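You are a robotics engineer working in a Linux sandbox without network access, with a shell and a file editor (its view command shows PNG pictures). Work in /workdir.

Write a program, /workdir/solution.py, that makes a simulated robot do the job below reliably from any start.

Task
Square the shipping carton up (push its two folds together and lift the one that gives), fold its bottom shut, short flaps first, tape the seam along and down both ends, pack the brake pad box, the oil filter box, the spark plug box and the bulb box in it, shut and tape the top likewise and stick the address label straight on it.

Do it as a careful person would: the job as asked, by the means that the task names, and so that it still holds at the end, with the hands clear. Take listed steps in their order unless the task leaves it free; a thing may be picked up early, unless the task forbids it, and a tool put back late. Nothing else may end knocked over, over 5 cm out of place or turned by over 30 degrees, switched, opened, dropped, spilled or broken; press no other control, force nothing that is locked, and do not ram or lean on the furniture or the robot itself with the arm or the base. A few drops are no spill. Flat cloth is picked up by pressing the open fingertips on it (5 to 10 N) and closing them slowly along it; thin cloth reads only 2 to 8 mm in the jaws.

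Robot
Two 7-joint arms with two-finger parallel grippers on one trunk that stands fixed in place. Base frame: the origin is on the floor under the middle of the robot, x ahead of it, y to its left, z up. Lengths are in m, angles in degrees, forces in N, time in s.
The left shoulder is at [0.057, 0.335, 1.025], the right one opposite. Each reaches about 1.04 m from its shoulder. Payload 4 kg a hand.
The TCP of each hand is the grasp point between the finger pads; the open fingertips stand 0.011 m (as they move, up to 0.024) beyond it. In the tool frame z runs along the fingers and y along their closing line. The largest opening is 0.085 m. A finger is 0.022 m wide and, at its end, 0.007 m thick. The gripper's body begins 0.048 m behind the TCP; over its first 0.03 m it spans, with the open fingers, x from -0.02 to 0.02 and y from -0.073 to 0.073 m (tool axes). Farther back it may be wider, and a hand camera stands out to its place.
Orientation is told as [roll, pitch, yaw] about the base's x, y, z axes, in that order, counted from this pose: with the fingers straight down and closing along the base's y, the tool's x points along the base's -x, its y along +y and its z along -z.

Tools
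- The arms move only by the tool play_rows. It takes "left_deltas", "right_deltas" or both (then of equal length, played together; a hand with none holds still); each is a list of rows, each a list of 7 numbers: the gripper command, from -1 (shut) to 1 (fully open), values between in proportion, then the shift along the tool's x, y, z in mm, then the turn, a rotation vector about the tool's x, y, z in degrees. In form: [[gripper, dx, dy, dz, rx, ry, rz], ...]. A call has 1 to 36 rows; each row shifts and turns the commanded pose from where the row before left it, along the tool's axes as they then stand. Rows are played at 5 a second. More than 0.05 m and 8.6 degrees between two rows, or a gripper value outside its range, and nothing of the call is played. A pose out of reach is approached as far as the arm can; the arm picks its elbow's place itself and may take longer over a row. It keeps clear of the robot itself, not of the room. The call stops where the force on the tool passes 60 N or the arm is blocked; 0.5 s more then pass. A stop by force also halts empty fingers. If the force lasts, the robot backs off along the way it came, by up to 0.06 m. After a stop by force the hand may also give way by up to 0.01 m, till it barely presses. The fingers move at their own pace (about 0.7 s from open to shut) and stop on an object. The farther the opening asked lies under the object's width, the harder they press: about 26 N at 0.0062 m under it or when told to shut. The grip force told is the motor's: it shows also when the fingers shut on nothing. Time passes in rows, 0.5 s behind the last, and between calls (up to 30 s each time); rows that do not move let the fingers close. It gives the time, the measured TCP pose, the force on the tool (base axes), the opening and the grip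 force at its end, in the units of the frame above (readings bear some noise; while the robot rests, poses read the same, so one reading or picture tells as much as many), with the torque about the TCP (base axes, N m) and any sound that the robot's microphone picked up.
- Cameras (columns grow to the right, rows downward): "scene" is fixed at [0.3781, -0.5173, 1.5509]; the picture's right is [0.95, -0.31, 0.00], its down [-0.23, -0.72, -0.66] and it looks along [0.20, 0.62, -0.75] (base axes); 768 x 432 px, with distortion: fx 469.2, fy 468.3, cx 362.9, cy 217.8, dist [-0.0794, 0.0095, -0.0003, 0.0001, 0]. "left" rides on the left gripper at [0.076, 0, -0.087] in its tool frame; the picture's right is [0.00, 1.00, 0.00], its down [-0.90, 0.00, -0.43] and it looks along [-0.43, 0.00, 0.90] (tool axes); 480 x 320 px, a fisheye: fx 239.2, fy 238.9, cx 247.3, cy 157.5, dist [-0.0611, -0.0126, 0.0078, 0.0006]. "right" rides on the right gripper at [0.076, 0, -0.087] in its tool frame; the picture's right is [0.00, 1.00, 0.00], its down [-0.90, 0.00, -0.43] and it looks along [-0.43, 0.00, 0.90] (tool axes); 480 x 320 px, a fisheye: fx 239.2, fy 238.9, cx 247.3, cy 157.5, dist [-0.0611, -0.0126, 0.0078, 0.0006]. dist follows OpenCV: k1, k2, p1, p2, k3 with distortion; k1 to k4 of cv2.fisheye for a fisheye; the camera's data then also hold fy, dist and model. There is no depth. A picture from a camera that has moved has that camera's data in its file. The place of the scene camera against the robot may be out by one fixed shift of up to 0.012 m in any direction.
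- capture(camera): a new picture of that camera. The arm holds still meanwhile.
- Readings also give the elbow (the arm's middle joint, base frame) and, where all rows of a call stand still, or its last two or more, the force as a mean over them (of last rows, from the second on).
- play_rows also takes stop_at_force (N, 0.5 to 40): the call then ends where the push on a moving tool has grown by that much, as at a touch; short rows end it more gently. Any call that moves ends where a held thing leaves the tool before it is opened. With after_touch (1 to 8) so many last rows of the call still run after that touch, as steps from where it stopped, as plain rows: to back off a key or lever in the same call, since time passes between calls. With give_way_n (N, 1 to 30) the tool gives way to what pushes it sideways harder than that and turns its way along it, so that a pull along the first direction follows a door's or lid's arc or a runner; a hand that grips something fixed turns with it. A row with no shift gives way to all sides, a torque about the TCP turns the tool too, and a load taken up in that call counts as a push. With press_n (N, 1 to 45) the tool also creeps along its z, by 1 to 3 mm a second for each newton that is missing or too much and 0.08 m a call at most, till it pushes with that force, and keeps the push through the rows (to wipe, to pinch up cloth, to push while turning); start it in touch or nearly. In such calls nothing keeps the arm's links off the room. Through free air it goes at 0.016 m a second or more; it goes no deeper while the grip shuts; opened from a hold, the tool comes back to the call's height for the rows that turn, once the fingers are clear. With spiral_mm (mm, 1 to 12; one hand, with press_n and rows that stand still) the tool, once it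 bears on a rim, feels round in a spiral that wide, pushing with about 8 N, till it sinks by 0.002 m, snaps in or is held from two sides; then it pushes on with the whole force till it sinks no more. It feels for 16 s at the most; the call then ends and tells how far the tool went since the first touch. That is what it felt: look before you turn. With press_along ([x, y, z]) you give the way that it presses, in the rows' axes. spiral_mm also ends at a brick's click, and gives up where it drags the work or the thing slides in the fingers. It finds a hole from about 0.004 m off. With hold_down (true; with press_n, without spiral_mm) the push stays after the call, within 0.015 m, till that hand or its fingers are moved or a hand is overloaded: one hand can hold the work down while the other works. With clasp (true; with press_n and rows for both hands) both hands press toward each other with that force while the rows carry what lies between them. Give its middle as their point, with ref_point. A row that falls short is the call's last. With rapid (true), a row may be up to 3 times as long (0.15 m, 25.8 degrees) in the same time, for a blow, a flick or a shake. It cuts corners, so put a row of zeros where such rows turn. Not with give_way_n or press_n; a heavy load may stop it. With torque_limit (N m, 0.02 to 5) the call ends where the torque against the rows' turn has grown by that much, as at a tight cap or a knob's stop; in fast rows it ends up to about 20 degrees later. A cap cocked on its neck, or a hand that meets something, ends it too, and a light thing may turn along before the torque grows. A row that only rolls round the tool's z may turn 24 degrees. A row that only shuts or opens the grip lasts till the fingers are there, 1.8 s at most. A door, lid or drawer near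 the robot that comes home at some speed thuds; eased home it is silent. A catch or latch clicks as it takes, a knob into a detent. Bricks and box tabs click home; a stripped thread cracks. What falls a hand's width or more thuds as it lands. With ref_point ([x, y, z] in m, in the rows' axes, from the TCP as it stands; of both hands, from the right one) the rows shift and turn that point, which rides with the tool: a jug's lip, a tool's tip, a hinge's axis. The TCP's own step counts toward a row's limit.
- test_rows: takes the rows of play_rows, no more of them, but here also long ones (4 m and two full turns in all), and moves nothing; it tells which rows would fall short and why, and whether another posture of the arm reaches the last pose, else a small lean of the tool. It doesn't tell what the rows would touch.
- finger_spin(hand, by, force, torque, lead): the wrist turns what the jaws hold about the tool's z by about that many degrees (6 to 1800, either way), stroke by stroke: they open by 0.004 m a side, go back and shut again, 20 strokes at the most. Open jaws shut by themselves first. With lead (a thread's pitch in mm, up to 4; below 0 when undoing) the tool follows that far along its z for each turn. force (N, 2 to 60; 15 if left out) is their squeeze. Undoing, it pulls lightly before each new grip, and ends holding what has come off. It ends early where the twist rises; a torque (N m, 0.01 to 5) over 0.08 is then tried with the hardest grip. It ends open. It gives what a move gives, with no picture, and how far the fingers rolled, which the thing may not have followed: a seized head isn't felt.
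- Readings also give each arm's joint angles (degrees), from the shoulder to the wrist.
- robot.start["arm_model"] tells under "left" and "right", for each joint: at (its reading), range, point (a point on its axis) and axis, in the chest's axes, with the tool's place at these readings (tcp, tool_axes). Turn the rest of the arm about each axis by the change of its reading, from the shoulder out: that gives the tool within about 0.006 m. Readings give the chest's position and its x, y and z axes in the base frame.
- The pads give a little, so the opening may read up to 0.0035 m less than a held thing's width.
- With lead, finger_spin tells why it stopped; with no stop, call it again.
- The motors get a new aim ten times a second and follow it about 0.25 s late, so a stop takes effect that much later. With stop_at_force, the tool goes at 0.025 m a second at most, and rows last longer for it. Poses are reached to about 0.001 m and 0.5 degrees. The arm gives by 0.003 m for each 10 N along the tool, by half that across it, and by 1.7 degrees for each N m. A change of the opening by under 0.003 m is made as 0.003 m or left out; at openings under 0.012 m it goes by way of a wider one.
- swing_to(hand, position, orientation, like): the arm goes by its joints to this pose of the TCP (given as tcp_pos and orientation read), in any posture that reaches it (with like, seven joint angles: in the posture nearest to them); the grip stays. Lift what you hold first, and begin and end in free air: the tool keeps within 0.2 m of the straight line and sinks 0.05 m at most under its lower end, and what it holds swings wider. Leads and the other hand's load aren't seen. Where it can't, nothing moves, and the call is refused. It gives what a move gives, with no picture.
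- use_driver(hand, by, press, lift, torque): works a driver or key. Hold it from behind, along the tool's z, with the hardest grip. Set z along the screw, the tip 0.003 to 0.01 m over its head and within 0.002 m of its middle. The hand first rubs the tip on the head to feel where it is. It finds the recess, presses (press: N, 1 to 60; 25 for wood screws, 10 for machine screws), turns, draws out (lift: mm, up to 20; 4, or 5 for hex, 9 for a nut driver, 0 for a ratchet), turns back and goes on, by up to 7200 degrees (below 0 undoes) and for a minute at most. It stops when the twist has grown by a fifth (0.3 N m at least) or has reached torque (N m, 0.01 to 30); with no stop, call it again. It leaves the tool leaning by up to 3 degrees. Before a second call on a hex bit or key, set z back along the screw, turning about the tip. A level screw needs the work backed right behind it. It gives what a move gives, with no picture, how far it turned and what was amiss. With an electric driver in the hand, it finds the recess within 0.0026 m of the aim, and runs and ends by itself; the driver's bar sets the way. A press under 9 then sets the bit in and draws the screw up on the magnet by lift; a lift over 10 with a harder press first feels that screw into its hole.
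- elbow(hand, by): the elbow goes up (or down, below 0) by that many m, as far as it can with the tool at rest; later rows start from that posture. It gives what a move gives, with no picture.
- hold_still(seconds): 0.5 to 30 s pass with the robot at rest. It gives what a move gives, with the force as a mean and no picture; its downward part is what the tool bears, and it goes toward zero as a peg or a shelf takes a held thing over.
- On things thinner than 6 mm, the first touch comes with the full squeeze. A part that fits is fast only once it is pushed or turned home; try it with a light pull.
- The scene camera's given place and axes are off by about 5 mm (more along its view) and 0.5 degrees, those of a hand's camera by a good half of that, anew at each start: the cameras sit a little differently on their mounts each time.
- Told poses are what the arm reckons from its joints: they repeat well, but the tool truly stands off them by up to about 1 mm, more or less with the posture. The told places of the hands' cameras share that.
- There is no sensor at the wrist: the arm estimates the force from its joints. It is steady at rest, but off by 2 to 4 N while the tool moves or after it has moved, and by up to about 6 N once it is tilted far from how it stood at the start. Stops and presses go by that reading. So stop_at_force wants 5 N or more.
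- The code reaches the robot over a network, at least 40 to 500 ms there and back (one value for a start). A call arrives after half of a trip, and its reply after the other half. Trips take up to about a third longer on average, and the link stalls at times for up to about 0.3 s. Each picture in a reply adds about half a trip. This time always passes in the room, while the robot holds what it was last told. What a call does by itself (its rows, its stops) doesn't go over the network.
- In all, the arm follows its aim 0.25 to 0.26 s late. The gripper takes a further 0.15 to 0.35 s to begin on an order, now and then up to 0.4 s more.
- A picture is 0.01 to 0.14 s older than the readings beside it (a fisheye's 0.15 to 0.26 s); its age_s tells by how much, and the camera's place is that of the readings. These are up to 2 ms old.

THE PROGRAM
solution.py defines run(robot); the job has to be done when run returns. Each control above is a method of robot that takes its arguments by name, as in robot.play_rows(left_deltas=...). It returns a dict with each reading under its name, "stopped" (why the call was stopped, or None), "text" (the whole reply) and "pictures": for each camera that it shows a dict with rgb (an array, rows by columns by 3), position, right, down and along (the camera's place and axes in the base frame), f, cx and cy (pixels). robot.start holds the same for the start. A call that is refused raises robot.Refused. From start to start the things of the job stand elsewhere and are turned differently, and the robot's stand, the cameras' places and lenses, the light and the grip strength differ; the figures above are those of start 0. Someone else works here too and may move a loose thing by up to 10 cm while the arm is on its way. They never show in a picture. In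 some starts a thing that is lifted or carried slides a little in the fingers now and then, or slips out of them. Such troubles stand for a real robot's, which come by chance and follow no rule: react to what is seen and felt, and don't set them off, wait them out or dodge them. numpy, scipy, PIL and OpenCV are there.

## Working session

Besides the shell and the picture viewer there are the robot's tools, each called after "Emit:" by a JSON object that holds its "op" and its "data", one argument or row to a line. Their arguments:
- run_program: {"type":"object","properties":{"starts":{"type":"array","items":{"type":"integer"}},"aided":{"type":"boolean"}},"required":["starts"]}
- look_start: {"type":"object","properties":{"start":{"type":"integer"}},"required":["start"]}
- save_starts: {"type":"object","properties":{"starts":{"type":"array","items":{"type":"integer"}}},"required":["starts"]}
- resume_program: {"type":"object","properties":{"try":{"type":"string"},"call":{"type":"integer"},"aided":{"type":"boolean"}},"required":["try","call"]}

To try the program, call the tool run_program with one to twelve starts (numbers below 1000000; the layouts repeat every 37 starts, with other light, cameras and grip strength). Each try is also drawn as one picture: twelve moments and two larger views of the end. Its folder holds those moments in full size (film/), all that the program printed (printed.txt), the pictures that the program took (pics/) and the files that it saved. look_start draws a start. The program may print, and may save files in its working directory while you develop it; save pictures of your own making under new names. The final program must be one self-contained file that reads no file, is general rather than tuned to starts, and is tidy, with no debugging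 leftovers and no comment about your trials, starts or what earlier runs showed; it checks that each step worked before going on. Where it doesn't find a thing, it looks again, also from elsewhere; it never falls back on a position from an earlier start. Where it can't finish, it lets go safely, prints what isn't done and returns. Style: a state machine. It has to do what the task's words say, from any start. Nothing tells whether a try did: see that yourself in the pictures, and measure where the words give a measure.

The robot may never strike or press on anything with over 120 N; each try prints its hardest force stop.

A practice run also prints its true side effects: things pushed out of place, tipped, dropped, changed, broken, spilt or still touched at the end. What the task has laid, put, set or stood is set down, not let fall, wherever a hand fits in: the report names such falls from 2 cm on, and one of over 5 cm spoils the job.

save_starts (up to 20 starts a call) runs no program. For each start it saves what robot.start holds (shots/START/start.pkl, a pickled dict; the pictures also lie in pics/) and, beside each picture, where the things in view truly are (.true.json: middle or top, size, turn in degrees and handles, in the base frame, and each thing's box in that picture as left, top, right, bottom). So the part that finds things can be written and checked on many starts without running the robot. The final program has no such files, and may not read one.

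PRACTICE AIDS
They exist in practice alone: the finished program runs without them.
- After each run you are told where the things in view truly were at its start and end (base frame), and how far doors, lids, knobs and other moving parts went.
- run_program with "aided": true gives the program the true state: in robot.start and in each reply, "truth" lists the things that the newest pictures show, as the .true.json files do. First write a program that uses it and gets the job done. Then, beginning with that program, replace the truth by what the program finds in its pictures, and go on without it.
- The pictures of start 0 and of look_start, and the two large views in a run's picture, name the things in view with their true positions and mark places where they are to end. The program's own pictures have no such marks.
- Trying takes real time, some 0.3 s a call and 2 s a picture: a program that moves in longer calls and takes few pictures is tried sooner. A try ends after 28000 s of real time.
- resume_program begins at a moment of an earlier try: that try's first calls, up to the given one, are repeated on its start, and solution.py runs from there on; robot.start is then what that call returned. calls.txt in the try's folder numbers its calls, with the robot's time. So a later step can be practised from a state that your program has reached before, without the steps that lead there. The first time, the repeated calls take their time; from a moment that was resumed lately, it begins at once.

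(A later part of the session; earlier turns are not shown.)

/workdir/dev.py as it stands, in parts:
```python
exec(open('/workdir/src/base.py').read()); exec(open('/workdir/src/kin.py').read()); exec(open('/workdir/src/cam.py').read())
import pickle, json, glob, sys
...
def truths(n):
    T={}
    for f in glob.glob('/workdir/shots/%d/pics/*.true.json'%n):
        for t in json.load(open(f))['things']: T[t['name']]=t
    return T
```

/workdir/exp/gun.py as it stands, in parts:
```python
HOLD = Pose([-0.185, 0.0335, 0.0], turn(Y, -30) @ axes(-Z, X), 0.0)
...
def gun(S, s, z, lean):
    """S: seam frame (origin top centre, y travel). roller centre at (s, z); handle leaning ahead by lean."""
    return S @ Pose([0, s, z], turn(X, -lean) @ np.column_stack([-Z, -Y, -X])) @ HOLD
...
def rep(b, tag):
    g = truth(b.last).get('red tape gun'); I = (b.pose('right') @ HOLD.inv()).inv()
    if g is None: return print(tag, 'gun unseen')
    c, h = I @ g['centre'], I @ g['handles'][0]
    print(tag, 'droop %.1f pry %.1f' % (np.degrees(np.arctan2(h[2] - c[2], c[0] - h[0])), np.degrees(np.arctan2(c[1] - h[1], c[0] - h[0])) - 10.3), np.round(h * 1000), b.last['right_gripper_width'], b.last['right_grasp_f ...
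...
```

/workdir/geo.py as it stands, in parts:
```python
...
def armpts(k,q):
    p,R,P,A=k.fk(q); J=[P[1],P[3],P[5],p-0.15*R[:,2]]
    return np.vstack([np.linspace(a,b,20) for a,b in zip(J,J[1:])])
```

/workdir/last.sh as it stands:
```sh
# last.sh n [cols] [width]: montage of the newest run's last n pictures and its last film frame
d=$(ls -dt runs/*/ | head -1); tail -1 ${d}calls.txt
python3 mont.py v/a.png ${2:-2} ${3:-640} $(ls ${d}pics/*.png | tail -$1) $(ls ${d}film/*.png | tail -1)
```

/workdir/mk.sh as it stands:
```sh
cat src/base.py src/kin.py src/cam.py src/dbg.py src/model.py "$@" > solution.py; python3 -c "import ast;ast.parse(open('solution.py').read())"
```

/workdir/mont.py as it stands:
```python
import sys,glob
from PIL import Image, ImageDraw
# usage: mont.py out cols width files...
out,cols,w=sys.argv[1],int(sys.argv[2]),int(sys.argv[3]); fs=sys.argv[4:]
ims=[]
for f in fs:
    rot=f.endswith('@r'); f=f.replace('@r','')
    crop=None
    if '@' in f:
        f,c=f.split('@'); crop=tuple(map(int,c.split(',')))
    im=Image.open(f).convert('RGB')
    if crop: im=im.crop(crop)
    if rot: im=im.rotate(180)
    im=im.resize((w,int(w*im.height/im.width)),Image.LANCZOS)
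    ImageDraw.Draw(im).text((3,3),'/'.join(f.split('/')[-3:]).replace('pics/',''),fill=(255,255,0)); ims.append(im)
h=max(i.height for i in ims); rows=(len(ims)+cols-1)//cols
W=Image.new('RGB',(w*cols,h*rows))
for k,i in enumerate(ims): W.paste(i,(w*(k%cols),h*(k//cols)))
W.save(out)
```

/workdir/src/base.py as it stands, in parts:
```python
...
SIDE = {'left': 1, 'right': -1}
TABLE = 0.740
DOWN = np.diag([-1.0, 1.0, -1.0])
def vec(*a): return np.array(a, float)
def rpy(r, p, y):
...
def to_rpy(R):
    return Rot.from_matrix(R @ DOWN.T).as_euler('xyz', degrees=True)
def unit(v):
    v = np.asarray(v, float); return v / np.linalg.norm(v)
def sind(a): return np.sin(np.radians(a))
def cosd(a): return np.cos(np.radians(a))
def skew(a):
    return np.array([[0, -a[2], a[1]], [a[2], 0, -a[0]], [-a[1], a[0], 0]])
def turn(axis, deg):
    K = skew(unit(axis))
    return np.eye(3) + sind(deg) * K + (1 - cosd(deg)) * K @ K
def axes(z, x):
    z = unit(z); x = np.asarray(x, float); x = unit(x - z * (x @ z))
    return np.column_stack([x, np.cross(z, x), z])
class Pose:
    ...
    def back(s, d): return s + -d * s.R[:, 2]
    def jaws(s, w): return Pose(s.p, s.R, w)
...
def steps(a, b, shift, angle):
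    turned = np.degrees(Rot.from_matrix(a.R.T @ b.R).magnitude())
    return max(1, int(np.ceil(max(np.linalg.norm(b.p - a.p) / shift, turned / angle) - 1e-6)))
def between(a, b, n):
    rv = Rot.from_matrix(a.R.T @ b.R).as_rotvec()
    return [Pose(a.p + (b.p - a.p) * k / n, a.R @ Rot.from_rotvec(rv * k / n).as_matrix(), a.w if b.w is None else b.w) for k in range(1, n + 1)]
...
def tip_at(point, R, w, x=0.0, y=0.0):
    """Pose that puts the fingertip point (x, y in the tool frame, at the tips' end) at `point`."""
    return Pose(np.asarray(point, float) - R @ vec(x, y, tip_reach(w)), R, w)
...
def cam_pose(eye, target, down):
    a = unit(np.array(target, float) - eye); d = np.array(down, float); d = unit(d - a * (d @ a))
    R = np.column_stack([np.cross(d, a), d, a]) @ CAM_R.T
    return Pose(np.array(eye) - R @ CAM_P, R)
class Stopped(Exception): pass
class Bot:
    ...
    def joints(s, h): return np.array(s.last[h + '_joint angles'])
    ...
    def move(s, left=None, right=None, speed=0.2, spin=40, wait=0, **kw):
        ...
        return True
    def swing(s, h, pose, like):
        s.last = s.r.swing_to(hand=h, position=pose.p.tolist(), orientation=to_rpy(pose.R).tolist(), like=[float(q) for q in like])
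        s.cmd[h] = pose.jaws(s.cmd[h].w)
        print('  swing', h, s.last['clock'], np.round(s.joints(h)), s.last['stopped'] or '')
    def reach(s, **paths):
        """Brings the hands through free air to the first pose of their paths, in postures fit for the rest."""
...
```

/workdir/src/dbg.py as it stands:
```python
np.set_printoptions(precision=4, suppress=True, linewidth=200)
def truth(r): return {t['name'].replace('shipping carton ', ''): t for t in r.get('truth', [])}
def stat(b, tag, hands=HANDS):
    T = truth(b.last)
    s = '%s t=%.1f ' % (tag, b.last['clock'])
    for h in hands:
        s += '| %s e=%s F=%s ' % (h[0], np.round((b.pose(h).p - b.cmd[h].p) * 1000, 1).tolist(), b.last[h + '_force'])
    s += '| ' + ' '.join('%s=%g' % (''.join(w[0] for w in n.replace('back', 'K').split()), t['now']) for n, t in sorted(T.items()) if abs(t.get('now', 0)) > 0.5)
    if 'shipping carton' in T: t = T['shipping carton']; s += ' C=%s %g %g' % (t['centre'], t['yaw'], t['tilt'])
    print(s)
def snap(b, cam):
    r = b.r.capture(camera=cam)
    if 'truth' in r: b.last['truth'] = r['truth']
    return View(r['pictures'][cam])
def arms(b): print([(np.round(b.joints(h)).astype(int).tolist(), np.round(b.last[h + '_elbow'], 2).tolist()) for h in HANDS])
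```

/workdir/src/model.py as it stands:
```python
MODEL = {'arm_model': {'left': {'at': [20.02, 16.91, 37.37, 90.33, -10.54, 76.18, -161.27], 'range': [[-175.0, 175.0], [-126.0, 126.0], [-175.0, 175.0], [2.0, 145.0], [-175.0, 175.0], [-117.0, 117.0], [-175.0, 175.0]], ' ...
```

```bash
cd /workdir && cat > t.py <<'E'
exec(open('dev.py').read())
for n in range(37):
    T=truths(n); l=T.get('address label'); f=T.get('label feeder'); c=T.get('shipping carton')
    print(n,l and (l['centre'][:2],l['yaw']+90),c and (c['centre'][:2],c['yaw']+90),end=' | ')
E
python3 t.py; tail -1 runs/039_start5/calls.txt
cat > exp/e13.py <<'E'
def lab(b, tag):
    T = truth(b.last); l = T.get('address label'); f = T.get('label feeder')
    print(tag, l and (l['centre'], l['yaw'], l['tilt'], l['size']), f and f['centre'], b.last['left_force'], b.last['left_gripper_width'], b.last['left_grasp_force'])
def run(robot):
    b = Bot(robot); b.holding.add('right')
    S = Pose([0.574, -0.081, 0.916], turn(Z, 20))
    H = Pose([0.781, -0.4455, 0.769]) @ HOLD
    b.move(right=[gun(S, 0.2, 0.06, 0), gun(S, -0.17, 0.06, -5)])
    b.move(left=[b.cmd['left'] + 0.05 * Z, Pose([0.55, 0.2, 1.05], axes(-Z, X), 0.03)])
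    b.reach(right=[H + 0.2 * Z, H]); rep(b, 'over'); arms(b)
    b.move(right=[H + 0.02 * Z]); b.move(right=H, speed=0.03); b.holding.clear()
    b.move(right=[H.jaws(0.05), (H + 0.2 * Z).jaws(0.05)]); print(truth(b.last).get('red tape gun'))
    P = tip_at([0.682 + 0.015, 0.255, 0.815], axes(X, -Y), 0.02)
    b.reach(left=[P + vec(-0.04, 0, 0.12), P + vec(-0.04, 0, 0.06), P], right=cam_pose(vec(0.72, 0.03, 1.1), [0.74, 0.25, 0.82], -X).jaws(0.085)); arms(b)
    snap(b, 'right'); snap(b, 'left'); snap(b, 'scene')
E
sh mk.sh exp/gun.py exp/e13.py
```

```text
0 ([0.765, 0.247], -1.0) ([0.61, 0.024], 2.0) | 1 ([0.743, 0.247], 6.0) None | 2 ([0.758, 0.217], -30.0) None | 3 ([0.764, 0.286], 0.0) None | 4 ([0.829, 0.204], 22.0) None | 5 ([0.762, 0.255], 0.0) ([0.615, 0.01], 0.0) | 6 ([0.779, 0.276], 0.0) None | 7 ([0.826, 0.213], 22.0) None | 8 ([0.818, 0.258], 10.0) ([0.624, 0.096], 0.0) | 9 ([0.778, 0.213], -30.0) ([0.586, 0.041], -6.0) | 10 ([0.762, 0.255], 0.0) None | 11 ([0.827, 0.273], 17.0) ([0.619, -0.017], 3.0) | 12 ([0.735, 0.224], 9.0) ([0.602, 0.039], 2.0) | 13 ([0.819, 0.282], 17.0) None | 14 ([0.77, 0.264], -30.0) ([0.561, -0.008], 7.0) | 15 ([0.827, 0.231], -10.0) ([0.611, -0.008], 3.0) | 16 ([0.763, 0.235], -8.0) ([0.605, 0.014], 0.0) | 17 ([0.765, 0.344], 21.0) None | 18 ([0.78, 0.266], 8.0) ([0.564, -0.007], -1.0) | 19 ([0.768, 0.211], -28.0) ([0.569, -0.016], 2.0) | 20 ([0.784, 0.194], -6.0) None | 21 ([0.771, 0.314], -2.0) ([0.566, 0.05], 2.0) | 22 ([0.742, 0.235], 16.0) ([0.566, 0.021], -4.0) | 23 ([0.742, 0.256], 11.0) ([0.594, 0.041], 7.0) | 24 ([0.725, 0.218], -10.0) None | 25 ([0.754, 0.231], -25.0) ([0.564, 0.03], -10.0) | 26 ([0.739, 0.279], -3.0) ([0.561, -0.008], -6.0) | 27 ([0.753, 0.24], -14.0) ([0.615, 0.01], 0.0) | 28 ([0.771, 0.237], 15.0) ([0.584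, 0.041], -9.0) | 29 ([0.771, 0.219], -25.0) None | 30 ([0.759, 0.27], -26.0) ([0.566, -0.015], -6.0) | 31 ([0.762, 0.255], 0.0) None | 32 ([0.861, 0.202], -18.0) None | 33 ([0.76, 0.315], 18.0) None | 34 ([0.77, 0.284], 6.0) None | 35 ([0.743, 0.211], -17.0) None | 36 ([0.742, 0.281], -10.0) ([0.573, 0.015], -4.0) | 123 238.5 s capture
```

Emit:
{"op": "resume_program", "data": {
  "try": "runs/039_start5",
  "call": 123,
  "aided": true
}}

```text
start 5: the program crashed; ended at 246 s after 3 calls; force stops 0; side effects: pk gun is still touched; picture: runs/041_start5/film.png
truly, at the start (base frame, m): shipping carton middle [0.615, 0.01, 0.742], turned -90.0 degrees; brake pad box middle [0.491, 0.229, 0.755], turned 143.0 degrees; shipping carton inside top [0.572, 0.01, 0.818], turned -90.0 degrees; oil filter box middle [0.52, 0.335, 0.764], turned -102.0 degrees; spark plug box middle [0.605, 0.215, 0.753], turned -90.0 degrees; bulb box middle [0.61, 0.335, 0.759], turned -81.0 degrees; address label middle [0.762, 0.255, 0.815], turned -90.0 degrees; shipping carton back bottom flap middle [0.528, -0.14, 0.751], turned to 0.0 degrees (shut 90.0, open 0.0); shipping carton right bottom flap middle [0.532, -0.175, 0.744], turned to -0.0 degrees (shut 90.0, open 0.0); shipping carton front bottom flap middle [0.528, 0.01, 0.742], turned to 0.0 degrees (shut 90.0, open 0.0); shipping carton left bottom flap middle [0.532, 0.045, 0.748], turned to 0.0 degrees (shut 90.0, open 0.0); shipping carton back wall middle [0.614, -0.14, 0.751], turned to 178.0 degrees (shut 90.0, open 0.0); shipping carton right wall middle [0.614, -0.175, 0.744], turned to 2.0 degrees (shut 90.0, open 0.0); shipping carton left wall middle [0.615, 0.045, 0.748],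 turned to 2.0 degrees (shut 90.0, open 0.0); label feeder middle [0.765, 0.255, 0.777], turned -90.0 degrees; shipping carton back top flap middle [0.701, -0.14, 0.751], turned to 0.0 degrees (shut 90.0, open 0.0)
truly, at the end (base frame, m): shipping carton middle [0.497, -0.107, 0.864], turned -71.0 degrees; brake pad box middle [0.491, 0.229, 0.755], turned 143.0 degrees; shipping carton inside top [0.57, -0.082, 0.906], turned -71.0 degrees; oil filter box middle [0.52, 0.335, 0.764], turned -102.0 degrees; spark plug box middle [0.605, 0.215, 0.753], turned -90.0 degrees; bulb box middle [0.61, 0.335, 0.759], turned -81.0 degrees; address label middle [0.762, 0.255, 0.815], turned -90.0 degrees; red tape gun middle [0.654, -0.299, 1.11], turned 122.0 degrees; shipping carton left wall middle [0.533, 0.023, 0.864], turned to 89.0 degrees (shut 90.0, open 0.0); shipping carton left bottom flap middle [0.545, -0.013, 0.907], turned to 91.8 degrees (shut 90.0, open 0.0); shipping carton right bottom flap middle [0.595, -0.152, 0.906], turned to 92.8 degrees (shut 90.0, open 0.0); shipping carton back bottom flap middle [0.607, -0.071, 0.912], turned to 90.4 degrees (shut 90.0, open 0.0); shipping carton left top flap middle [0.533, 0.023, 0.782], turned to -0.0 degrees (shut 90.0, open 0.0); shipping carton right wall middle [0.607, -0.188, 0.864], turned to 89.0 degrees (shut 90.0, open 0.0); shipping carton front bottom flap middle [0.533, -0.094, 0.912], turned to 90.3 degrees (shut 90.0, open 0.0); shipping carton back wall middle [0.643, -0.058, 0.864], turned to 91.0 degrees (shut 90.0, open 0.0)
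truly, parts that move: shipping carton back bottom flap turns from 90 (shut) to 0 (open) degrees: 0 at the start, 0 to 90.5 on the way, 90.4 at the end; shipping carton right bottom flap turns from 90 (shut) to 0 (open) degrees: -0 at the start, -0 to 92.9 on the way, 92.8 at the end; shipping carton front bottom flap turns from 90 (shut) to 0 (open) degrees: 0 at the start, 0 to 90.4 on the way, 90.3 at the end; shipping carton left bottom flap turns from 90 (shut) to 0 (open) degrees: 0 at the start, 0 to 91.8 on the way, 91.8 at the end; shipping carton back wall turns from 90 (shut) to 0 (open) degrees: 178 at the start, 91 to 178 on the way, 91 at the end; shipping carton right wall turns from 90 (shut) to 0 (open) degrees: 2 at the start, 2 to 89 on the way, 89 at the end; shipping carton left wall turns from 90 (shut) to 0 (open) degrees: 2 at the start, 2 to 89 on the way, 89 at the end; shipping carton back top flap turns from 90 (shut) to 0 (open) degrees: 0 at the start, 0 to 4.3 on the way, 3.5 at the end
Traceback (most recent call last):
  File "solution.py", line 259, in run
    b.reach(right=[H + 0.2 * Z, H]); rep(b, 'over'); arms(b)
    ~~~~~~~^^^^^^^^^^^^^^^^^^^^^^^^
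  File "solution.py", line 118, in reach
    if c > best + 1: s.swing(h, path[0], q)
                     ~~~~~~~^^^^^^^^^^^^^^^
  File "solution.py", line 106, in swing
    s.last = s.r.swing_to(hand=h, position=pose.p.tolist(), orientation=to_rpy(pose.R).tolist(), like=[float(q) for q in like])
             ~~~~~~~~~~~~^^^^^^^^^^^^^^^^^^^^^^^^^^^^^^^^^^^^^^^^^^^^^^^^^^^^^^^^^^^^^^^^^^^^^^^^^^^^^^^^^^^^^^^^^^^^^^^^^^^^^^
Refused: it found no way there; nothing moved
```

```bash
cd /workdir && sh last.sh 3
```

```text
125 245.6 s play_rows
```

View /workdir/v/a.png

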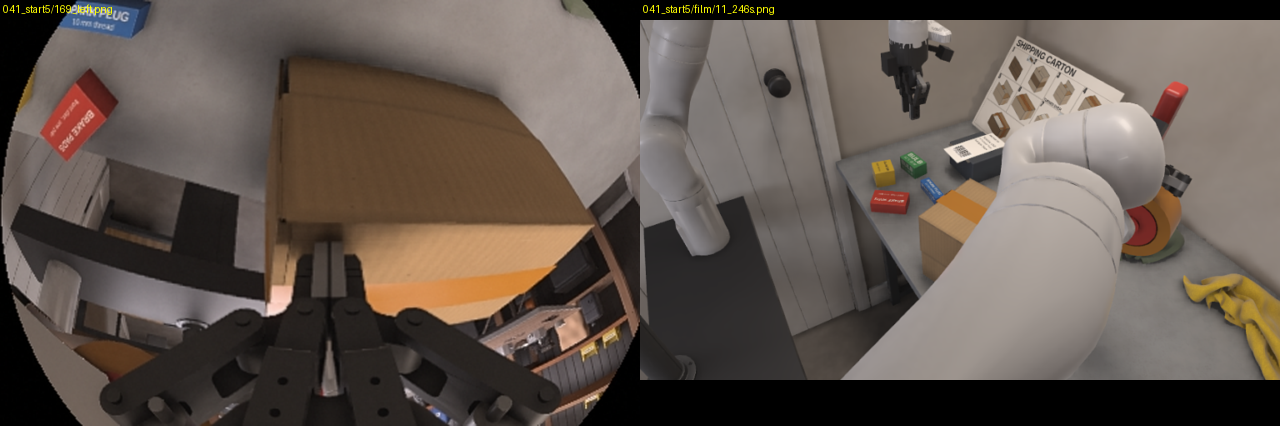

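```bash
cd /workdir && cat > src/kin.py <<'E'
class Kin:
    """Kinematics of one arm, to foresee the postures that a path leads through."""

    def __init__(self, start, hand):
        model = start['arm_model'][hand]
        origin, chest = np.array(start['chest position']), np.array(start['chest axes'])
        self.side = SIDE[hand]
        self.at = np.array(model['at'])
        self.lo, self.hi = np.array(model['range']).T
        self.points = np.array(model['point']) @ chest + origin
        self.axes = np.array([unit(a) for a in model['axis']]) @ chest
        self.tool = Pose(model['tcp'] @ chest + origin, Rot.from_matrix((model['tool_axes'] @ chest).T).as_matrix())
        self.K = np.array([skew(a) for a in self.axes])
        self.K2 = self.K @ self.K

    def fk(self, q):
        """The tool's pose, and a point and the axis of each joint."""
        R, t, points, axes_ = np.eye(3), np.zeros(3), np.empty((7, 3)), np.empty((7, 3))
        d = np.radians(np.asarray(q) - self.at)[:, None, None]
        for i, T in enumerate(np.eye(3) + np.sin(d) * self.K + (1 - np.cos(d)) * self.K2):
            points[i], axes_[i] = R @ self.points[i] + t, R @ self.axes[i]
            R = R @ T
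            t = points[i] - R @ self.points[i]
        return Pose(t, R) @ self.tool, points, axes_

    def ik(self, goal, q, fixed=()):
        """The posture nearest to q that reaches the goal, joint limits aside; None if there is none."""
        q = np.array(q, float)
        for _ in range(40):
            tool, points, axes_ = self.fk(q)
            miss = np.r_[goal.p - tool.p, 0.3 * rotvec(goal.R @ tool.R.T)]
            if np.linalg.norm(miss) < 5e-4:
                return q
            J = np.vstack([np.cross(axes_, tool.p - points).T, 0.3 * axes_.T])
            J[:, list(fixed)] = 0
            dq = np.degrees(J.T @ np.linalg.solve(J @ J.T + 1e-4 * np.eye(6), miss))
            q += dq * min(1, 25 / max(1e-9, abs(dq).max()))
        return None

    def trace(self, q, poses):
        """The postures along the straight legs through the poses; None if the arm can't follow."""
        a, out = self.fk(q)[0], [np.array(q, float)]
        for b in poses:
            for c in between(a, b, steps(a, b, 0.04, 8)):
                out.append(self.ik(c, out[-1]))
                if out[-1] is None:
                    return None
            a = b
        return out

    def strain(self, qs):
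        """How awkward the worst of these postures is; from MAX_STRAIN on it is not to be taken."""
        if qs is None:
            return np.inf
        worst = 0
        for q in qs:
            elbow = self.fk(q)[1][3]
            out = self.side * elbow[1]
            room = np.minimum(q - self.lo, self.hi - q)
            cost = np.sum(np.maximum(0, 12 - room) ** 2) / 10 + (q[2] / 70) ** 2 + (q[4] / 130) ** 4
            cost += max(0, 0.2 - out) * 10 + max(0, 1.05 - elbow[2]) * 60
            if self.side > 0:  # a wall stands close to the left arm
                cost += (max(0, out - 0.33) / 0.019) ** 2
            worst = max(worst, cost)
        return worst

    def postures(self, pose):
        """Postures that reach the pose: the elbow at many places, the wrist either way over."""
        d = pose.p - 0.31 * pose.R[:, 2] - self.points[1]
        seeds = ([-self.side * np.degrees(np.arctan2(d[1], d[0])), 45, 0, 85, a, b, 0]
                 for b in (60, -60) for a in (0, 70, -70))
        middle = next((q for q in (self.ik(pose, s, [2]) for s in seeds) if q is not None), None)
        found = []
        for sweep in (range(0, 91, 10), range(-10, -91, -10)):
            q = middle
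            for j3 in sweep:
                if q is None or (q := self.ik(pose, np.r_[q[:2], j3, q[3:]], [2])) is None:
                    break
                found += [wrap(q), wrap(q * [1, 1, 1, 1, 1, -1, 1] + [0, 0, 0, 0, 180, 0, 180])]
        return [q for q in found if self.strain([q]) < MAX_STRAIN]

    def best_postures(self, path, now):
        """(strain, posture) at the path's start, those first that are near and follow it easily."""
        ranked = []
        def price(strain, q): return strain + abs(q - now).max() / 150
        for q in sorted(self.postures(path[0]), key=lambda q: price(self.strain([q]), q)):
            if len(ranked) > 3 and price(self.strain([q]), q) > price(*ranked[0]):
                break
            strain = self.strain(self.trace(q, path[1:]))
            if strain < MAX_STRAIN:
                ranked = sorted(ranked + [(strain, q)], key=lambda r: price(*r))
        return ranked
E
python3 - <<'E'
s=open('/workdir/src/base.py').read()
s=s.replace("TABLE = 0.740\n","TABLE = 0.740\nMAX_STRAIN = 10\n")
s=s.replace("def axes(z, x):","def wrap(deg, period=360): return (np.asarray(deg) + period / 2) % period - period / 2\ndef rotvec(R): return cv2.Rodrigues(R)[0].ravel()\ndef axes(z, x):")
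i=s.index("    def swing(s")
s=s[:i]+'''    def swing(s, h, q, splits=2):
        pose = s.kin[h].fk(q)[0]
        try:
            s.last = s.r.swing_to(hand=h, position=pose.p.tolist(), orientation=to_rpy(pose.R).tolist(), like=q.tolist())
        except s.r.Refused as e:
            print('  refused', e, np.round(q))
            return splits > 0 and s.swing(h, (q + s.joints(h)) / 2, splits - 1) and s.swing(h, q, splits - 1)
        s.cmd[h] = pose.jaws(s.cmd[h].w)
        print('  swing', h, s.last['clock'], np.round(s.joints(h)), s.last['stopped'] or '')
        return True
    def reach(s, **paths):
        """Brings the hands through free air to the first pose of their paths, in postures fit for the rest."""
        direct = {}
        for h, path in paths.items():
            path = [path] if isinstance(path, Pose) else path
            k = s.kin[h]; c = k.strain(k.trace(s.joints(h), path)); direct[h] = path[0]
            if c > 1.5:
                better = [q for strain, q in k.best_postures(path, s.joints(h)) if strain + 1 < c]
                if not any(s.swing(h, q) for q in better) and c > MAX_STRAIN: raise Stopped('%s arm: out of reach' % h)
        s.move(**direct)
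'''
open('/workdir/src/base.py','w').write(s)
g=open('/workdir/geo.py').read().replace("p,R,P,A=k.fk(q); J=[P[1],P[3],P[5],p-0.15*R[:,2]]","t,P,A=k.fk(q); J=[P[1],P[3],P[5],t.back(0.15).p]")
open('/workdir/geo.py','w').write(g)
e=open('/workdir/exp/e13.py').read().split('\n')
e=[l for l in e if 'gun(S, 0.2' not in l and "b.cmd['left'] + 0.05" not in l]
open('/workdir/exp/e13.py','w').write('\n'.join(e))
E
cat > t.py <<'E'
exec(open('dev.py').read()); exec(open('src/model.py').read()); exec(open('exp/gun.py').read()); exec(open('geo.py').read())
import time
H = Pose([0.781, -0.4455, 0.769]) @ HOLD
t=time.time(); print(Kin(MODEL,'right').best_postures([H+0.2*Z,H],vec(-62, 18, -65, 111, -57, 10, -105)),time.time()-t)
P = tip_at([0.682 + 0.015, 0.255, 0.815], axes(X, -Y), 0.02)
t=time.time(); print(Kin(MODEL,'left').best_postures([P + vec(-0.04, 0, 0.12), P + vec(-0.04, 0, 0.06), P],vec(20,25,0,90,0,40,0)),time.time()-t)
E
python3 t.py; sh mk.sh exp/gun.py exp/e13.py
```

```text
[(np.float64(0.08163350010667159), array([-27.4975,  20.4225, -20.    , 106.7633,   3.9438,  24.3599,   7.3341])), (np.float64(0.02654094314593678), array([-19.9672,  19.4377, -10.    , 107.0419,  -5.7427,  24.4246,  16.0285])), (np.float64(0.1838255407910826), array([-34.7705,  21.9571, -30.    , 106.5015,  14.4363,  24.9759,  -2.0272])), (np.float64(0.047484349183914705), array([-12.2974,  18.9254,   0.    , 107.3148, -14.5931,  25.0454,  23.9824]))] 0.034712791442871094
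[(np.float64(1.9004904089986674), array([  23.5964,   60.1467,   10.    ,  137.0507,  -18.8949, -103.1948,   76.398 ])), (np.float64(2.5327071570358113), array([ 31.3429,  61.6512,  20.    , 137.3204, -20.8387, -99.9934,  67.4723])), (np.float64(5.115949699886204), array([  15.7527,   59.8538,    0.    ,  136.7728,  -16.4222, -105.985 ,   85.3541])), (np.float64(9.059726981547712), array([   7.9046,   60.7502,  -10.    ,  136.5019,  -13.3931, -108.3825,   94.6393]))] 0.031943321228027344
```

Emit:
{"op": "resume_program", "data": {
  "try": "runs/041_start5",
  "call": 125,
  "aided": true
}}

```text
start 5: the program ran to its end; ended at 280 s after 18 calls; force stops 0; side effects: none; picture: runs/042_start5/film.png
truly, at the start (base frame, m): shipping carton middle [0.615, 0.01, 0.742], turned -90.0 degrees; brake pad box middle [0.491, 0.229, 0.755], turned 143.0 degrees; shipping carton inside top [0.572, 0.01, 0.818], turned -90.0 degrees; oil filter box middle [0.52, 0.335, 0.764], turned -102.0 degrees; spark plug box middle [0.605, 0.215, 0.753], turned -90.0 degrees; bulb box middle [0.61, 0.335, 0.759], turned -81.0 degrees; address label middle [0.762, 0.255, 0.815], turned -90.0 degrees; shipping carton back bottom flap middle [0.528, -0.14, 0.751], turned to 0.0 degrees (shut 90.0, open 0.0); shipping carton right bottom flap middle [0.532, -0.175, 0.744], turned to -0.0 degrees (shut 90.0, open 0.0); shipping carton front bottom flap middle [0.528, 0.01, 0.742], turned to 0.0 degrees (shut 90.0, open 0.0); shipping carton left bottom flap middle [0.532, 0.045, 0.748], turned to 0.0 degrees (shut 90.0, open 0.0); shipping carton back wall middle [0.614, -0.14, 0.751], turned to 178.0 degrees (shut 90.0, open 0.0); shipping carton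 right wall middle [0.614, -0.175, 0.744], turned to 2.0 degrees (shut 90.0, open 0.0); shipping carton left wall middle [0.615, 0.045, 0.748], turned to 2.0 degrees (shut 90.0, open 0.0); label feeder middle [0.765, 0.255, 0.777], turned -90.0 degrees; shipping carton back top flap middle [0.701, -0.14, 0.751], turned to 0.0 degrees (shut 90.0, open 0.0)
truly, at the end (base frame, m): shipping carton middle [0.497, -0.107, 0.864], turned -71.0 degrees; brake pad box middle [0.491, 0.229, 0.755], turned 143.0 degrees; shipping carton inside top [0.57, -0.082, 0.906], turned -71.0 degrees; oil filter box middle [0.52, 0.335, 0.764], turned -102.0 degrees; spark plug box middle [0.605, 0.215, 0.753], turned -90.0 degrees; bulb box middle [0.61, 0.335, 0.759], turned -81.0 degrees; address label middle [0.762, 0.255, 0.815], turned -90.0 degrees; label feeder middle [0.765, 0.255, 0.777], turned -90.0 degrees; shipping carton left bottom flap middle [0.545, -0.013, 0.907], turned to 91.8 degrees (shut 90.0, open 0.0); shipping carton back bottom flap middle [0.607, -0.071, 0.912], turned to 90.4 degrees (shut 90.0, open 0.0); shipping carton back wall middle [0.643, -0.058, 0.864], turned to 91.0 degrees (shut 90.0, open 0.0); shipping carton left wall middle [0.533, 0.023, 0.864], turned to 89.0 degrees (shut 90.0, open 0.0); shipping carton front bottom flap middle [0.533, -0.094, 0.912], turned to 90.3 degrees (shut 90.0, open 0.0); shipping carton back top flap middle [0.642, -0.059, 0.778], turned to 1.4 degrees (shut 90.0, open 0.0); shipping carton right bottom flap middle [0.595, -0.152, 0.906], turned to 92.8 degrees (shut 90.0, open 0.0); shipping carton right wall middle [0.607, -0.188, 0.864], turned to 89.0 degrees (shut 90.0, open 0.0)
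truly, parts that move: shipping carton back bottom flap turns from 90 (shut) to 0 (open) degrees: 0 at the start, 0 to 90.5 on the way, 90.4 at the end; shipping carton right bottom flap turns from 90 (shut) to 0 (open) degrees: -0 at the start, -0 to 92.9 on the way, 92.8 at the end; shipping carton front bottom flap turns from 90 (shut) to 0 (open) degrees: 0 at the start, 0 to 90.3 on the way, 90.3 at the end; shipping carton left bottom flap turns from 90 (shut) to 0 (open) degrees: 0 at the start, 0 to 91.8 on the way, 91.8 at the end; shipping carton back wall turns from 90 (shut) to 0 (open) degrees: 178 at the start, 91 to 178 on the way, 91 at the end; shipping carton right wall turns from 90 (shut) to 0 (open) degrees: 2 at the start, 2 to 89 on the way, 89 at the end; shipping carton left wall turns from 90 (shut) to 0 (open) degrees: 2 at the start, 2 to 89 on the way, 89 at the end; shipping carton back top flap turns from 90 (shut) to 0 (open) degrees: 0 at the start, 0 to 3.5 on the way, 1.4 at the end
  refused it found no way there; nothing moved [-12.  19.   0. 107. -15.  25.  24.]
  refused it found no way there; nothing moved [-39.  29. -47. 106. -63.   0.  -7.]
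  swing right 248.2 [-55.  38. -76. 105. -88. -17. -20.] 
  refused it found no way there; nothing moved [-39.  29. -47. 106. -63.   0.  -7.]
  refused it found no way there; nothing moved [-20.  19. -10. 107.  -6.  24.  16.]
  refused it found no way there; nothing moved [-37.  29. -43. 106. -47.   4.  -2.]
  swing right 251.3 [-45.  33. -58. 105. -66.  -5. -13.] 
  swing right 253.1 [-36.  28. -41. 106. -51.   5.   2.] 
  swing right 257.1 [-20.  20. -11. 107.  -3.  24.  13.] 
over droop -0.1 pry -0.3 [-234.   34.   -1.] 0.022 40.9
[([11, 29, -7, 70, 4, 82, -18], [0.26, 0.3, 1.39]), ([-20, 20, -11, 107, -3, 24, 13], [0.19, -0.38, 1.42])]
{'name': 'red tape gun', 'centre': [0.641, -0.395, 0.769], 'size': [0.307, 0.125, 0.058], 'yaw': 0.0, 'tilt': 0, 'foot_top_z': [0.74, 0.798], 'handles': [[0.548, -0.412, 0.769]]}
  swing left 275.0 [  25.   60.   12.  137.  -20. -102.   75.] 
[([25, 60, 12, 137, -20, -102, 74], [0.39, 0.18, 1.23]), ([22, 40, -12, 74, -19, 23, -23], [0.31, -0.24, 1.35])]
```

```bash
cd /workdir && sh last.sh 3
```

```text
138 280.0 s capture
```

View /workdir/v/a.png

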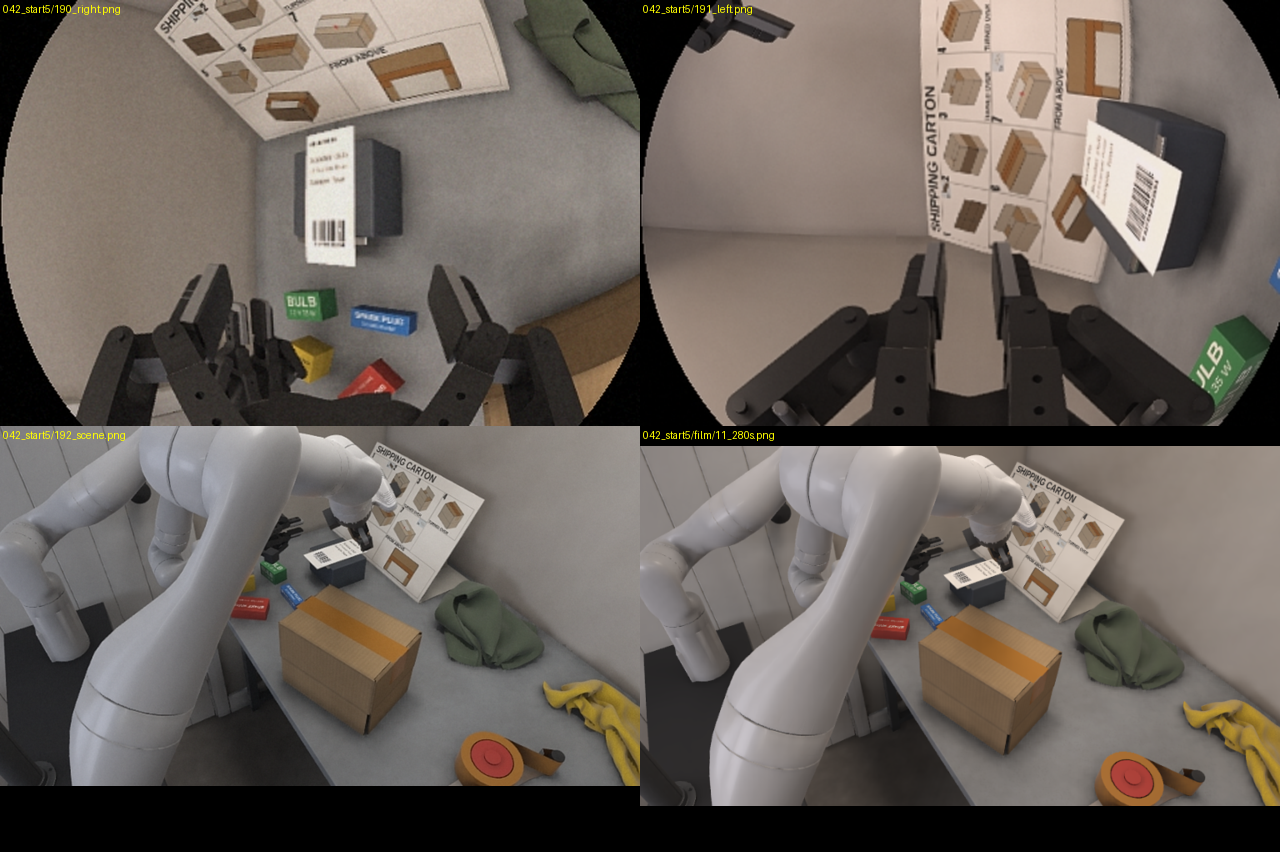

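```bash
cd /workdir && cat >> exp/gun.py <<'E'
def lab(b, tag):
    T = truth(b.last); l = T.get('address label'); f = T.get('label feeder')
    print(tag, l and (l['centre'], l['yaw'], l['tilt'], l['size']), f and f['centre'], b.last['left_force'], b.last['left_gripper_width'], b.last['left_grasp_force'])
E
cat > exp/e13.py <<'E'
def run(robot):
    b = Bot(robot)
    P = tip_at([0.682 + 0.013, 0.275, 0.815], turn(Y, 5) @ axes(X, -Y), 0.02)
    b.move(left=[P + vec(-0.03, 0, 0.04), P + vec(-0.03, 0, 0.0), P], speed=0.06); lab(b, 'at'); snap(b, 'left')
    P = P.jaws(0.0)
    b.move(left=P); lab(b, 'shut'); b.holding.add('left')
    b.move(left=P + vec(0, 0, 0.008), speed=0.02); lab(b, 'up'); snap(b, 'left')
    b.move(left=P + vec(0, 0, 0.03), speed=0.02); lab(b, 'up'); snap(b, 'left')
    b.move(left=P + vec(0, 0, 0.1), speed=0.04); lab(b, 'up'); snap(b, 'left'); snap(b, 'right')
E
sh mk.sh exp/gun.py exp/e13.py
```

```text
(no output)
```

Emit:
{"op": "resume_program", "data": {
  "try": "runs/042_start5",
  "call": 138,
  "aided": true
}}

```text
start 5: the program ran to its end; ended at 290 s after 10 calls; force stops 0; side effects: pk label is still touched; picture: runs/043_start5/film.png
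truly, at the start (base frame, m): shipping carton middle [0.615, 0.01, 0.742], turned -90.0 degrees; brake pad box middle [0.491, 0.229, 0.755], turned 143.0 degrees; shipping carton inside top [0.572, 0.01, 0.818], turned -90.0 degrees; oil filter box middle [0.52, 0.335, 0.764], turned -102.0 degrees; spark plug box middle [0.605, 0.215, 0.753], turned -90.0 degrees; bulb box middle [0.61, 0.335, 0.759], turned -81.0 degrees; address label middle [0.762, 0.255, 0.815], turned -90.0 degrees; shipping carton back bottom flap middle [0.528, -0.14, 0.751], turned to 0.0 degrees (shut 90.0, open 0.0); shipping carton right bottom flap middle [0.532, -0.175, 0.744], turned to -0.0 degrees (shut 90.0, open 0.0); shipping carton front bottom flap middle [0.528, 0.01, 0.742], turned to 0.0 degrees (shut 90.0, open 0.0); shipping carton left bottom flap middle [0.532, 0.045, 0.748], turned to 0.0 degrees (shut 90.0, open 0.0); shipping carton back wall middle [0.614, -0.14, 0.751], turned to 178.0 degrees (shut 90.0, open 0.0); shipping carton right wall middle [0.614, -0.175, 0.744], turned to 2.0 degrees (shut 90.0, open 0.0); shipping carton left wall middle [0.615, 0.045, 0.748], turned to 2.0 degrees (shut 90.0, open 0.0); label feeder middle [0.765, 0.255, 0.777], turned -90.0 degrees; shipping carton back top flap middle [0.701, -0.14, 0.751], turned to 0.0 degrees (shut 90.0, open 0.0)
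truly, at the end (base frame, m): shipping carton middle [0.497, -0.107, 0.864], turned -71.0 degrees; brake pad box middle [0.491, 0.229, 0.755], turned 143.0 degrees; shipping carton inside top [0.57, -0.082, 0.906], turned -71.0 degrees; oil filter box middle [0.52, 0.335, 0.764], turned -102.0 degrees; spark plug box middle [0.605, 0.215, 0.753], turned -90.0 degrees; bulb box middle [0.61, 0.335, 0.759], turned -81.0 degrees; address label middle [0.739, 0.254, 0.866], turned -90.0 degrees; label feeder middle [0.765, 0.255, 0.777], turned -90.0 degrees; shipping carton left bottom flap middle [0.545, -0.013, 0.907], turned to 91.8 degrees (shut 90.0, open 0.0); shipping carton back bottom flap middle [0.607, -0.071, 0.912], turned to 90.4 degrees (shut 90.0, open 0.0); shipping carton back wall middle [0.643, -0.058, 0.864], turned to 91.0 degrees (shut 90.0, open 0.0); shipping carton left wall middle [0.533, 0.023, 0.864], turned to 89.0 degrees (shut 90.0, open 0.0); shipping carton front bottom flap middle [0.533, -0.094, 0.912], turned to 90.3 degrees (shut 90.0, open 0.0); shipping carton back top flap middle [0.642, -0.059, 0.778], turned to 1.4 degrees (shut 90.0, open 0.0); shipping carton right bottom flap middle [0.595, -0.152, 0.906], turned to 92.8 degrees (shut 90.0, open 0.0); carton leaflet middle [0.98, 0.25, 0.873], turned -90.0 degrees
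truly, parts that move: shipping carton back bottom flap turns from 90 (shut) to 0 (open) degrees: 0 at the start, 0 to 90.5 on the way, 90.4 at the end; shipping carton right bottom flap turns from 90 (shut) to 0 (open) degrees: -0 at the start, -0 to 92.9 on the way, 92.8 at the end; shipping carton front bottom flap turns from 90 (shut) to 0 (open) degrees: 0 at the start, 0 to 90.3 on the way, 90.3 at the end; shipping carton left bottom flap turns from 90 (shut) to 0 (open) degrees: 0 at the start, 0 to 91.8 on the way, 91.8 at the end; shipping carton back wall turns from 90 (shut) to 0 (open) degrees: 178 at the start, 91 to 178 on the way, 91 at the end; shipping carton right wall turns from 90 (shut) to 0 (open) degrees: 2 at the start, 2 to 89 on the way, 89 at the end; shipping carton left wall turns from 90 (shut) to 0 (open) degrees: 2 at the start, 2 to 89 on the way, 89 at the end; shipping carton back top flap turns from 90 (shut) to 0 (open) degrees: 0 at the start, 0 to 3.5 on the way, 1.4 at the end
at ([0.762, 0.255, 0.815], -90.0, 0, [0.072, 0.16, 0.0]) [0.765, 0.255, 0.777] [0.0, 0.9, -2.4] 0.02 0.0
shut ([0.762, 0.255, 0.816], -90.0, 0, [0.072, 0.16, 0.0]) [0.765, 0.255, 0.777] [-0.7, 1.0, 1.0] 0.0004 32.9
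up ([0.762, 0.255, 0.819], -90.0, 4, [0.072, 0.16, 0.0]) [0.765, 0.255, 0.777] [1.4, 1.5, -2.4] 0.0004 33.2
up ([0.76, 0.255, 0.829], -90.0, 16, [0.072, 0.16, 0.0]) [0.765, 0.255, 0.777] [0.0, 1.5, -2.0] 0.0004 33.1
up ([0.739, 0.254, 0.866], -90.0, 50, [0.072, 0.16, 0.0]) [0.765, 0.255, 0.777] [-0.7, 1.9, -1.7] 0.0004 32.9
```

```bash
cd /workdir && sh last.sh 5 3 520
```

```text
148 289.6 s capture
```

View /workdir/v/a.png

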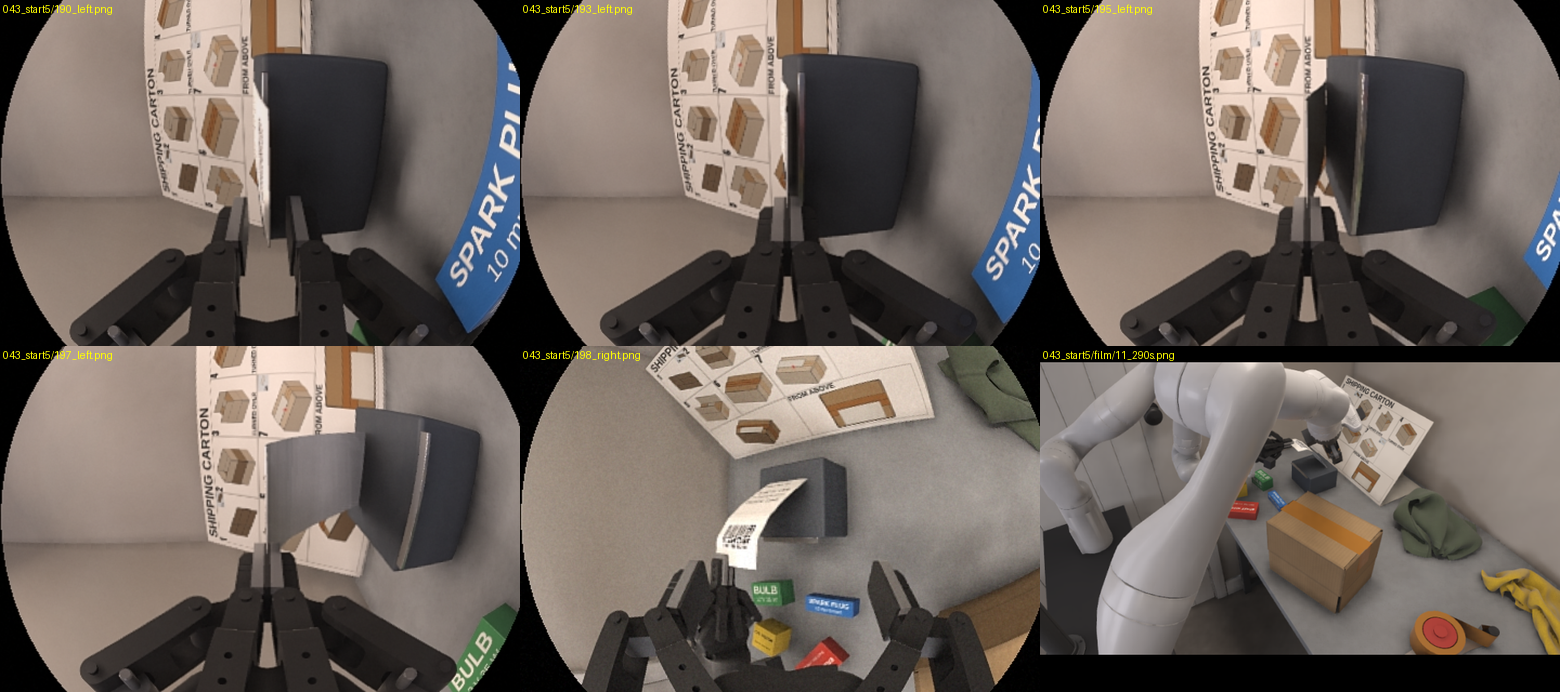

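```bash
cd /workdir && cat > exp/e13.py <<'E'
def run(robot):
    b = Bot(robot); b.holding.add('left')
    S = Pose([0.570, -0.082, 0.916], turn(Z, 19))
    def L(s, z, pitch, w=0.0): return S @ tip_at([-0.017, s, z], turn(X, pitch) @ axes(-Y, -X), w)
    arc = [L(-0.08 + 0.145 * cosd(a), 0.145 * sind(a), np.interp(a, [4, 45], [25, 5])) for a in (45, 35, 25, 15, 4)]
    b.move(left=b.cmd['left'] + vec(-0.03, 0, 0.16), right=cam_pose(S @ vec(-0.03, -0.2, 0.13), S @ vec(-0.03, 0, 0.02), -Z))
    b.reach(left=[arc[0] + 0.05 * Z] + arc); arms(b); snap(b, 'right'); lab(b, 'over')
    for p in arc:
        b.move(left=p, speed=0.05); lab(b, 'arc')
    snap(b, 'right'); snap(b, 'left')
    b.move(left=L(0.075, 0.01, 25), speed=0.02); lab(b, 'pull')
    b.holding.clear()
    b.move(left=L(0.075, 0.015, 25, 0.012)); lab(b, 'open')
    b.move(left=L(0.11, 0.015, 25, 0.012), speed=0.03); lab(b, 'back'); snap(b, 'left')
    b.move(left=L(0.14, 0.06, 25, 0.012), speed=0.05); lab(b, 'away'); snap(b, 'right')
E
sh mk.sh exp/gun.py exp/e13.py
```

```text
(no output)
```

Emit:
{"op": "resume_program", "data": {
  "try": "runs/043_start5",
  "call": 148,
  "aided": true
}}

```text
start 5: the program ran to its end; ended at 313 s after 17 calls; force stops 0; side effects: none; picture: runs/044_start5/film.png
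truly, at the start (base frame, m): shipping carton middle [0.615, 0.01, 0.742], turned -90.0 degrees; brake pad box middle [0.491, 0.229, 0.755], turned 143.0 degrees; shipping carton inside top [0.572, 0.01, 0.818], turned -90.0 degrees; oil filter box middle [0.52, 0.335, 0.764], turned -102.0 degrees; spark plug box middle [0.605, 0.215, 0.753], turned -90.0 degrees; bulb box middle [0.61, 0.335, 0.759], turned -81.0 degrees; address label middle [0.762, 0.255, 0.815], turned -90.0 degrees; shipping carton back bottom flap middle [0.528, -0.14, 0.751], turned to 0.0 degrees (shut 90.0, open 0.0); shipping carton right bottom flap middle [0.532, -0.175, 0.744], turned to -0.0 degrees (shut 90.0, open 0.0); shipping carton front bottom flap middle [0.528, 0.01, 0.742], turned to 0.0 degrees (shut 90.0, open 0.0); shipping carton left bottom flap middle [0.532, 0.045, 0.748], turned to 0.0 degrees (shut 90.0, open 0.0); shipping carton back wall middle [0.614, -0.14, 0.751], turned to 178.0 degrees (shut 90.0, open 0.0); shipping carton right wall middle [0.614, -0.175, 0.744], turned to 2.0 degrees (shut 90.0, open 0.0); shipping carton left wall middle [0.615, 0.045, 0.748], turned to 2.0 degrees (shut 90.0, open 0.0); label feeder middle [0.765, 0.255, 0.777], turned -90.0 degrees; shipping carton back top flap middle [0.701, -0.14, 0.751], turned to 0.0 degrees (shut 90.0, open 0.0)
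truly, at the end (base frame, m): shipping carton middle [0.461, -0.001, 0.864], turned -70.0 degrees; brake pad box middle [0.491, 0.229, 0.755], turned 143.0 degrees; shipping carton inside top [0.533, 0.025, 0.906], turned -70.0 degrees; oil filter box middle [0.52, 0.335, 0.764], turned -102.0 degrees; spark plug box middle [0.605, 0.215, 0.753], turned -90.0 degrees; bulb box middle [0.61, 0.335, 0.759], turned -81.0 degrees; address label middle [0.498, 0.011, 0.914], turned -160.0 degrees; shipping carton left bottom flap middle [0.508, 0.093, 0.907], turned to 91.5 degrees (shut 90.0, open 0.0); shipping carton front bottom flap middle [0.497, 0.012, 0.912], turned to 90.3 degrees (shut 90.0, open 0.0); shipping carton back bottom flap middle [0.57, 0.037, 0.912], turned to 90.4 degrees (shut 90.0, open 0.0); shipping carton left wall middle [0.495, 0.129, 0.864], turned to 89.0 degrees (shut 90.0, open 0.0); shipping carton right bottom flap middle [0.56, -0.045, 0.907], turned to 92.3 degrees (shut 90.0, open 0.0); shipping carton right wall middle [0.573, -0.081, 0.864], turned to 89.0 degrees (shut 90.0, open 0.0); shipping carton back wall middle [0.606, 0.05, 0.864], turned to 91.0 degrees (shut 90.0, open 0.0); shipping carton left top flap middle [0.495, 0.129, 0.782], turned to 0.0 degrees (shut 90.0, open 0.0); shipping carton right top flap middle [0.573, -0.081, 0.782], turned to -0.0 degrees (shut 90.0, open 0.0)
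truly, parts that move: shipping carton back bottom flap turns from 90 (shut) to 0 (open) degrees: 0 at the start, 0 to 90.4 on the way, 90.4 at the end; shipping carton right bottom flap turns from 90 (shut) to 0 (open) degrees: -0 at the start, -0 to 92.8 on the way, 92.3 at the end; shipping carton front bottom flap turns from 90 (shut) to 0 (open) degrees: 0 at the start, 0 to 90.3 on the way, 90.3 at the end; shipping carton left bottom flap turns from 90 (shut) to 0 (open) degrees: 0 at the start, 0 to 91.8 on the way, 91.5 at the end; shipping carton back wall turns from 90 (shut) to 0 (open) degrees: 178 at the start, 91 to 178 on the way, 91 at the end; shipping carton right wall turns from 90 (shut) to 0 (open) degrees: 2 at the start, 2 to 89 on the way, 89 at the end; shipping carton left wall turns from 90 (shut) to 0 (open) degrees: 2 at the start, 2 to 89 on the way, 89 at the end; shipping carton back top flap turns from 90 (shut) to 0 (open) degrees: 0 at the start, 0 to 1.4 on the way, 1.4 at the end
  swing left 298.6 [ 12.  34.  -1. 117.  65. -71.  64.] 
[([12, 34, -1, 117, 65, -71, 64], [0.29, 0.29, 1.37]), ([-37, 99, -98, 57, 15, 91, 88], [0.38, -0.59, 0.96])]
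over ([0.541, -0.115, 1.018], -161.0, 50, [0.072, 0.16, 0.0]) None [0.7, 1.3, -0.4] 0.0004 32.9
arc ([0.541, -0.114, 0.967], -161.0, 51, [0.072, 0.16, 0.0]) None [0.6, 1.0, 0.2] 0.0004 33.4
arc ([0.539, -0.108, 0.957], -161.0, 40, [0.072, 0.16, 0.0]) None [-0.1, 1.3, 0.3] 0.0004 33.1
arc ([0.537, -0.103, 0.947], -161.0, 30, [0.072, 0.16, 0.0]) None [1.0, 1.2, 0.5] 0.0004 32.8
arc ([0.535, -0.099, 0.935], -161.0, 19, [0.072, 0.16, 0.0]) None [0.6, 1.0, 0.7] 0.0004 32.6
arc ([0.535, -0.097, 0.922], -161.0, 2, [0.072, 0.16, 0.0]) None [0.3, -0.3, -0.3] 0.0004 33.1
pull ([0.532, -0.087, 0.922], -161.0, 0, [0.072, 0.16, 0.0]) None [-0.5, -0.5, -0.7] 0.0004 33.0
open ([0.531, -0.085, 0.922], -161.0, 0, [0.072, 0.16, 0.0]) None [-0.5, -0.3, -0.8] 0.0121 0.1
back ([0.519, -0.052, 0.922], -161.0, 0, [0.072, 0.16, 0.0]) None [0.2, 0.7, -0.6] 0.0121 0.1
away ([0.498, 0.011, 0.914], -160.0, 0, [0.072, 0.16, 0.0]) None [1.0, -0.4, -1.1] 0.0121 0.0
```

```bash
cd /workdir && sh last.sh 5 3 520
```

```text
165 313.3 s capture
```

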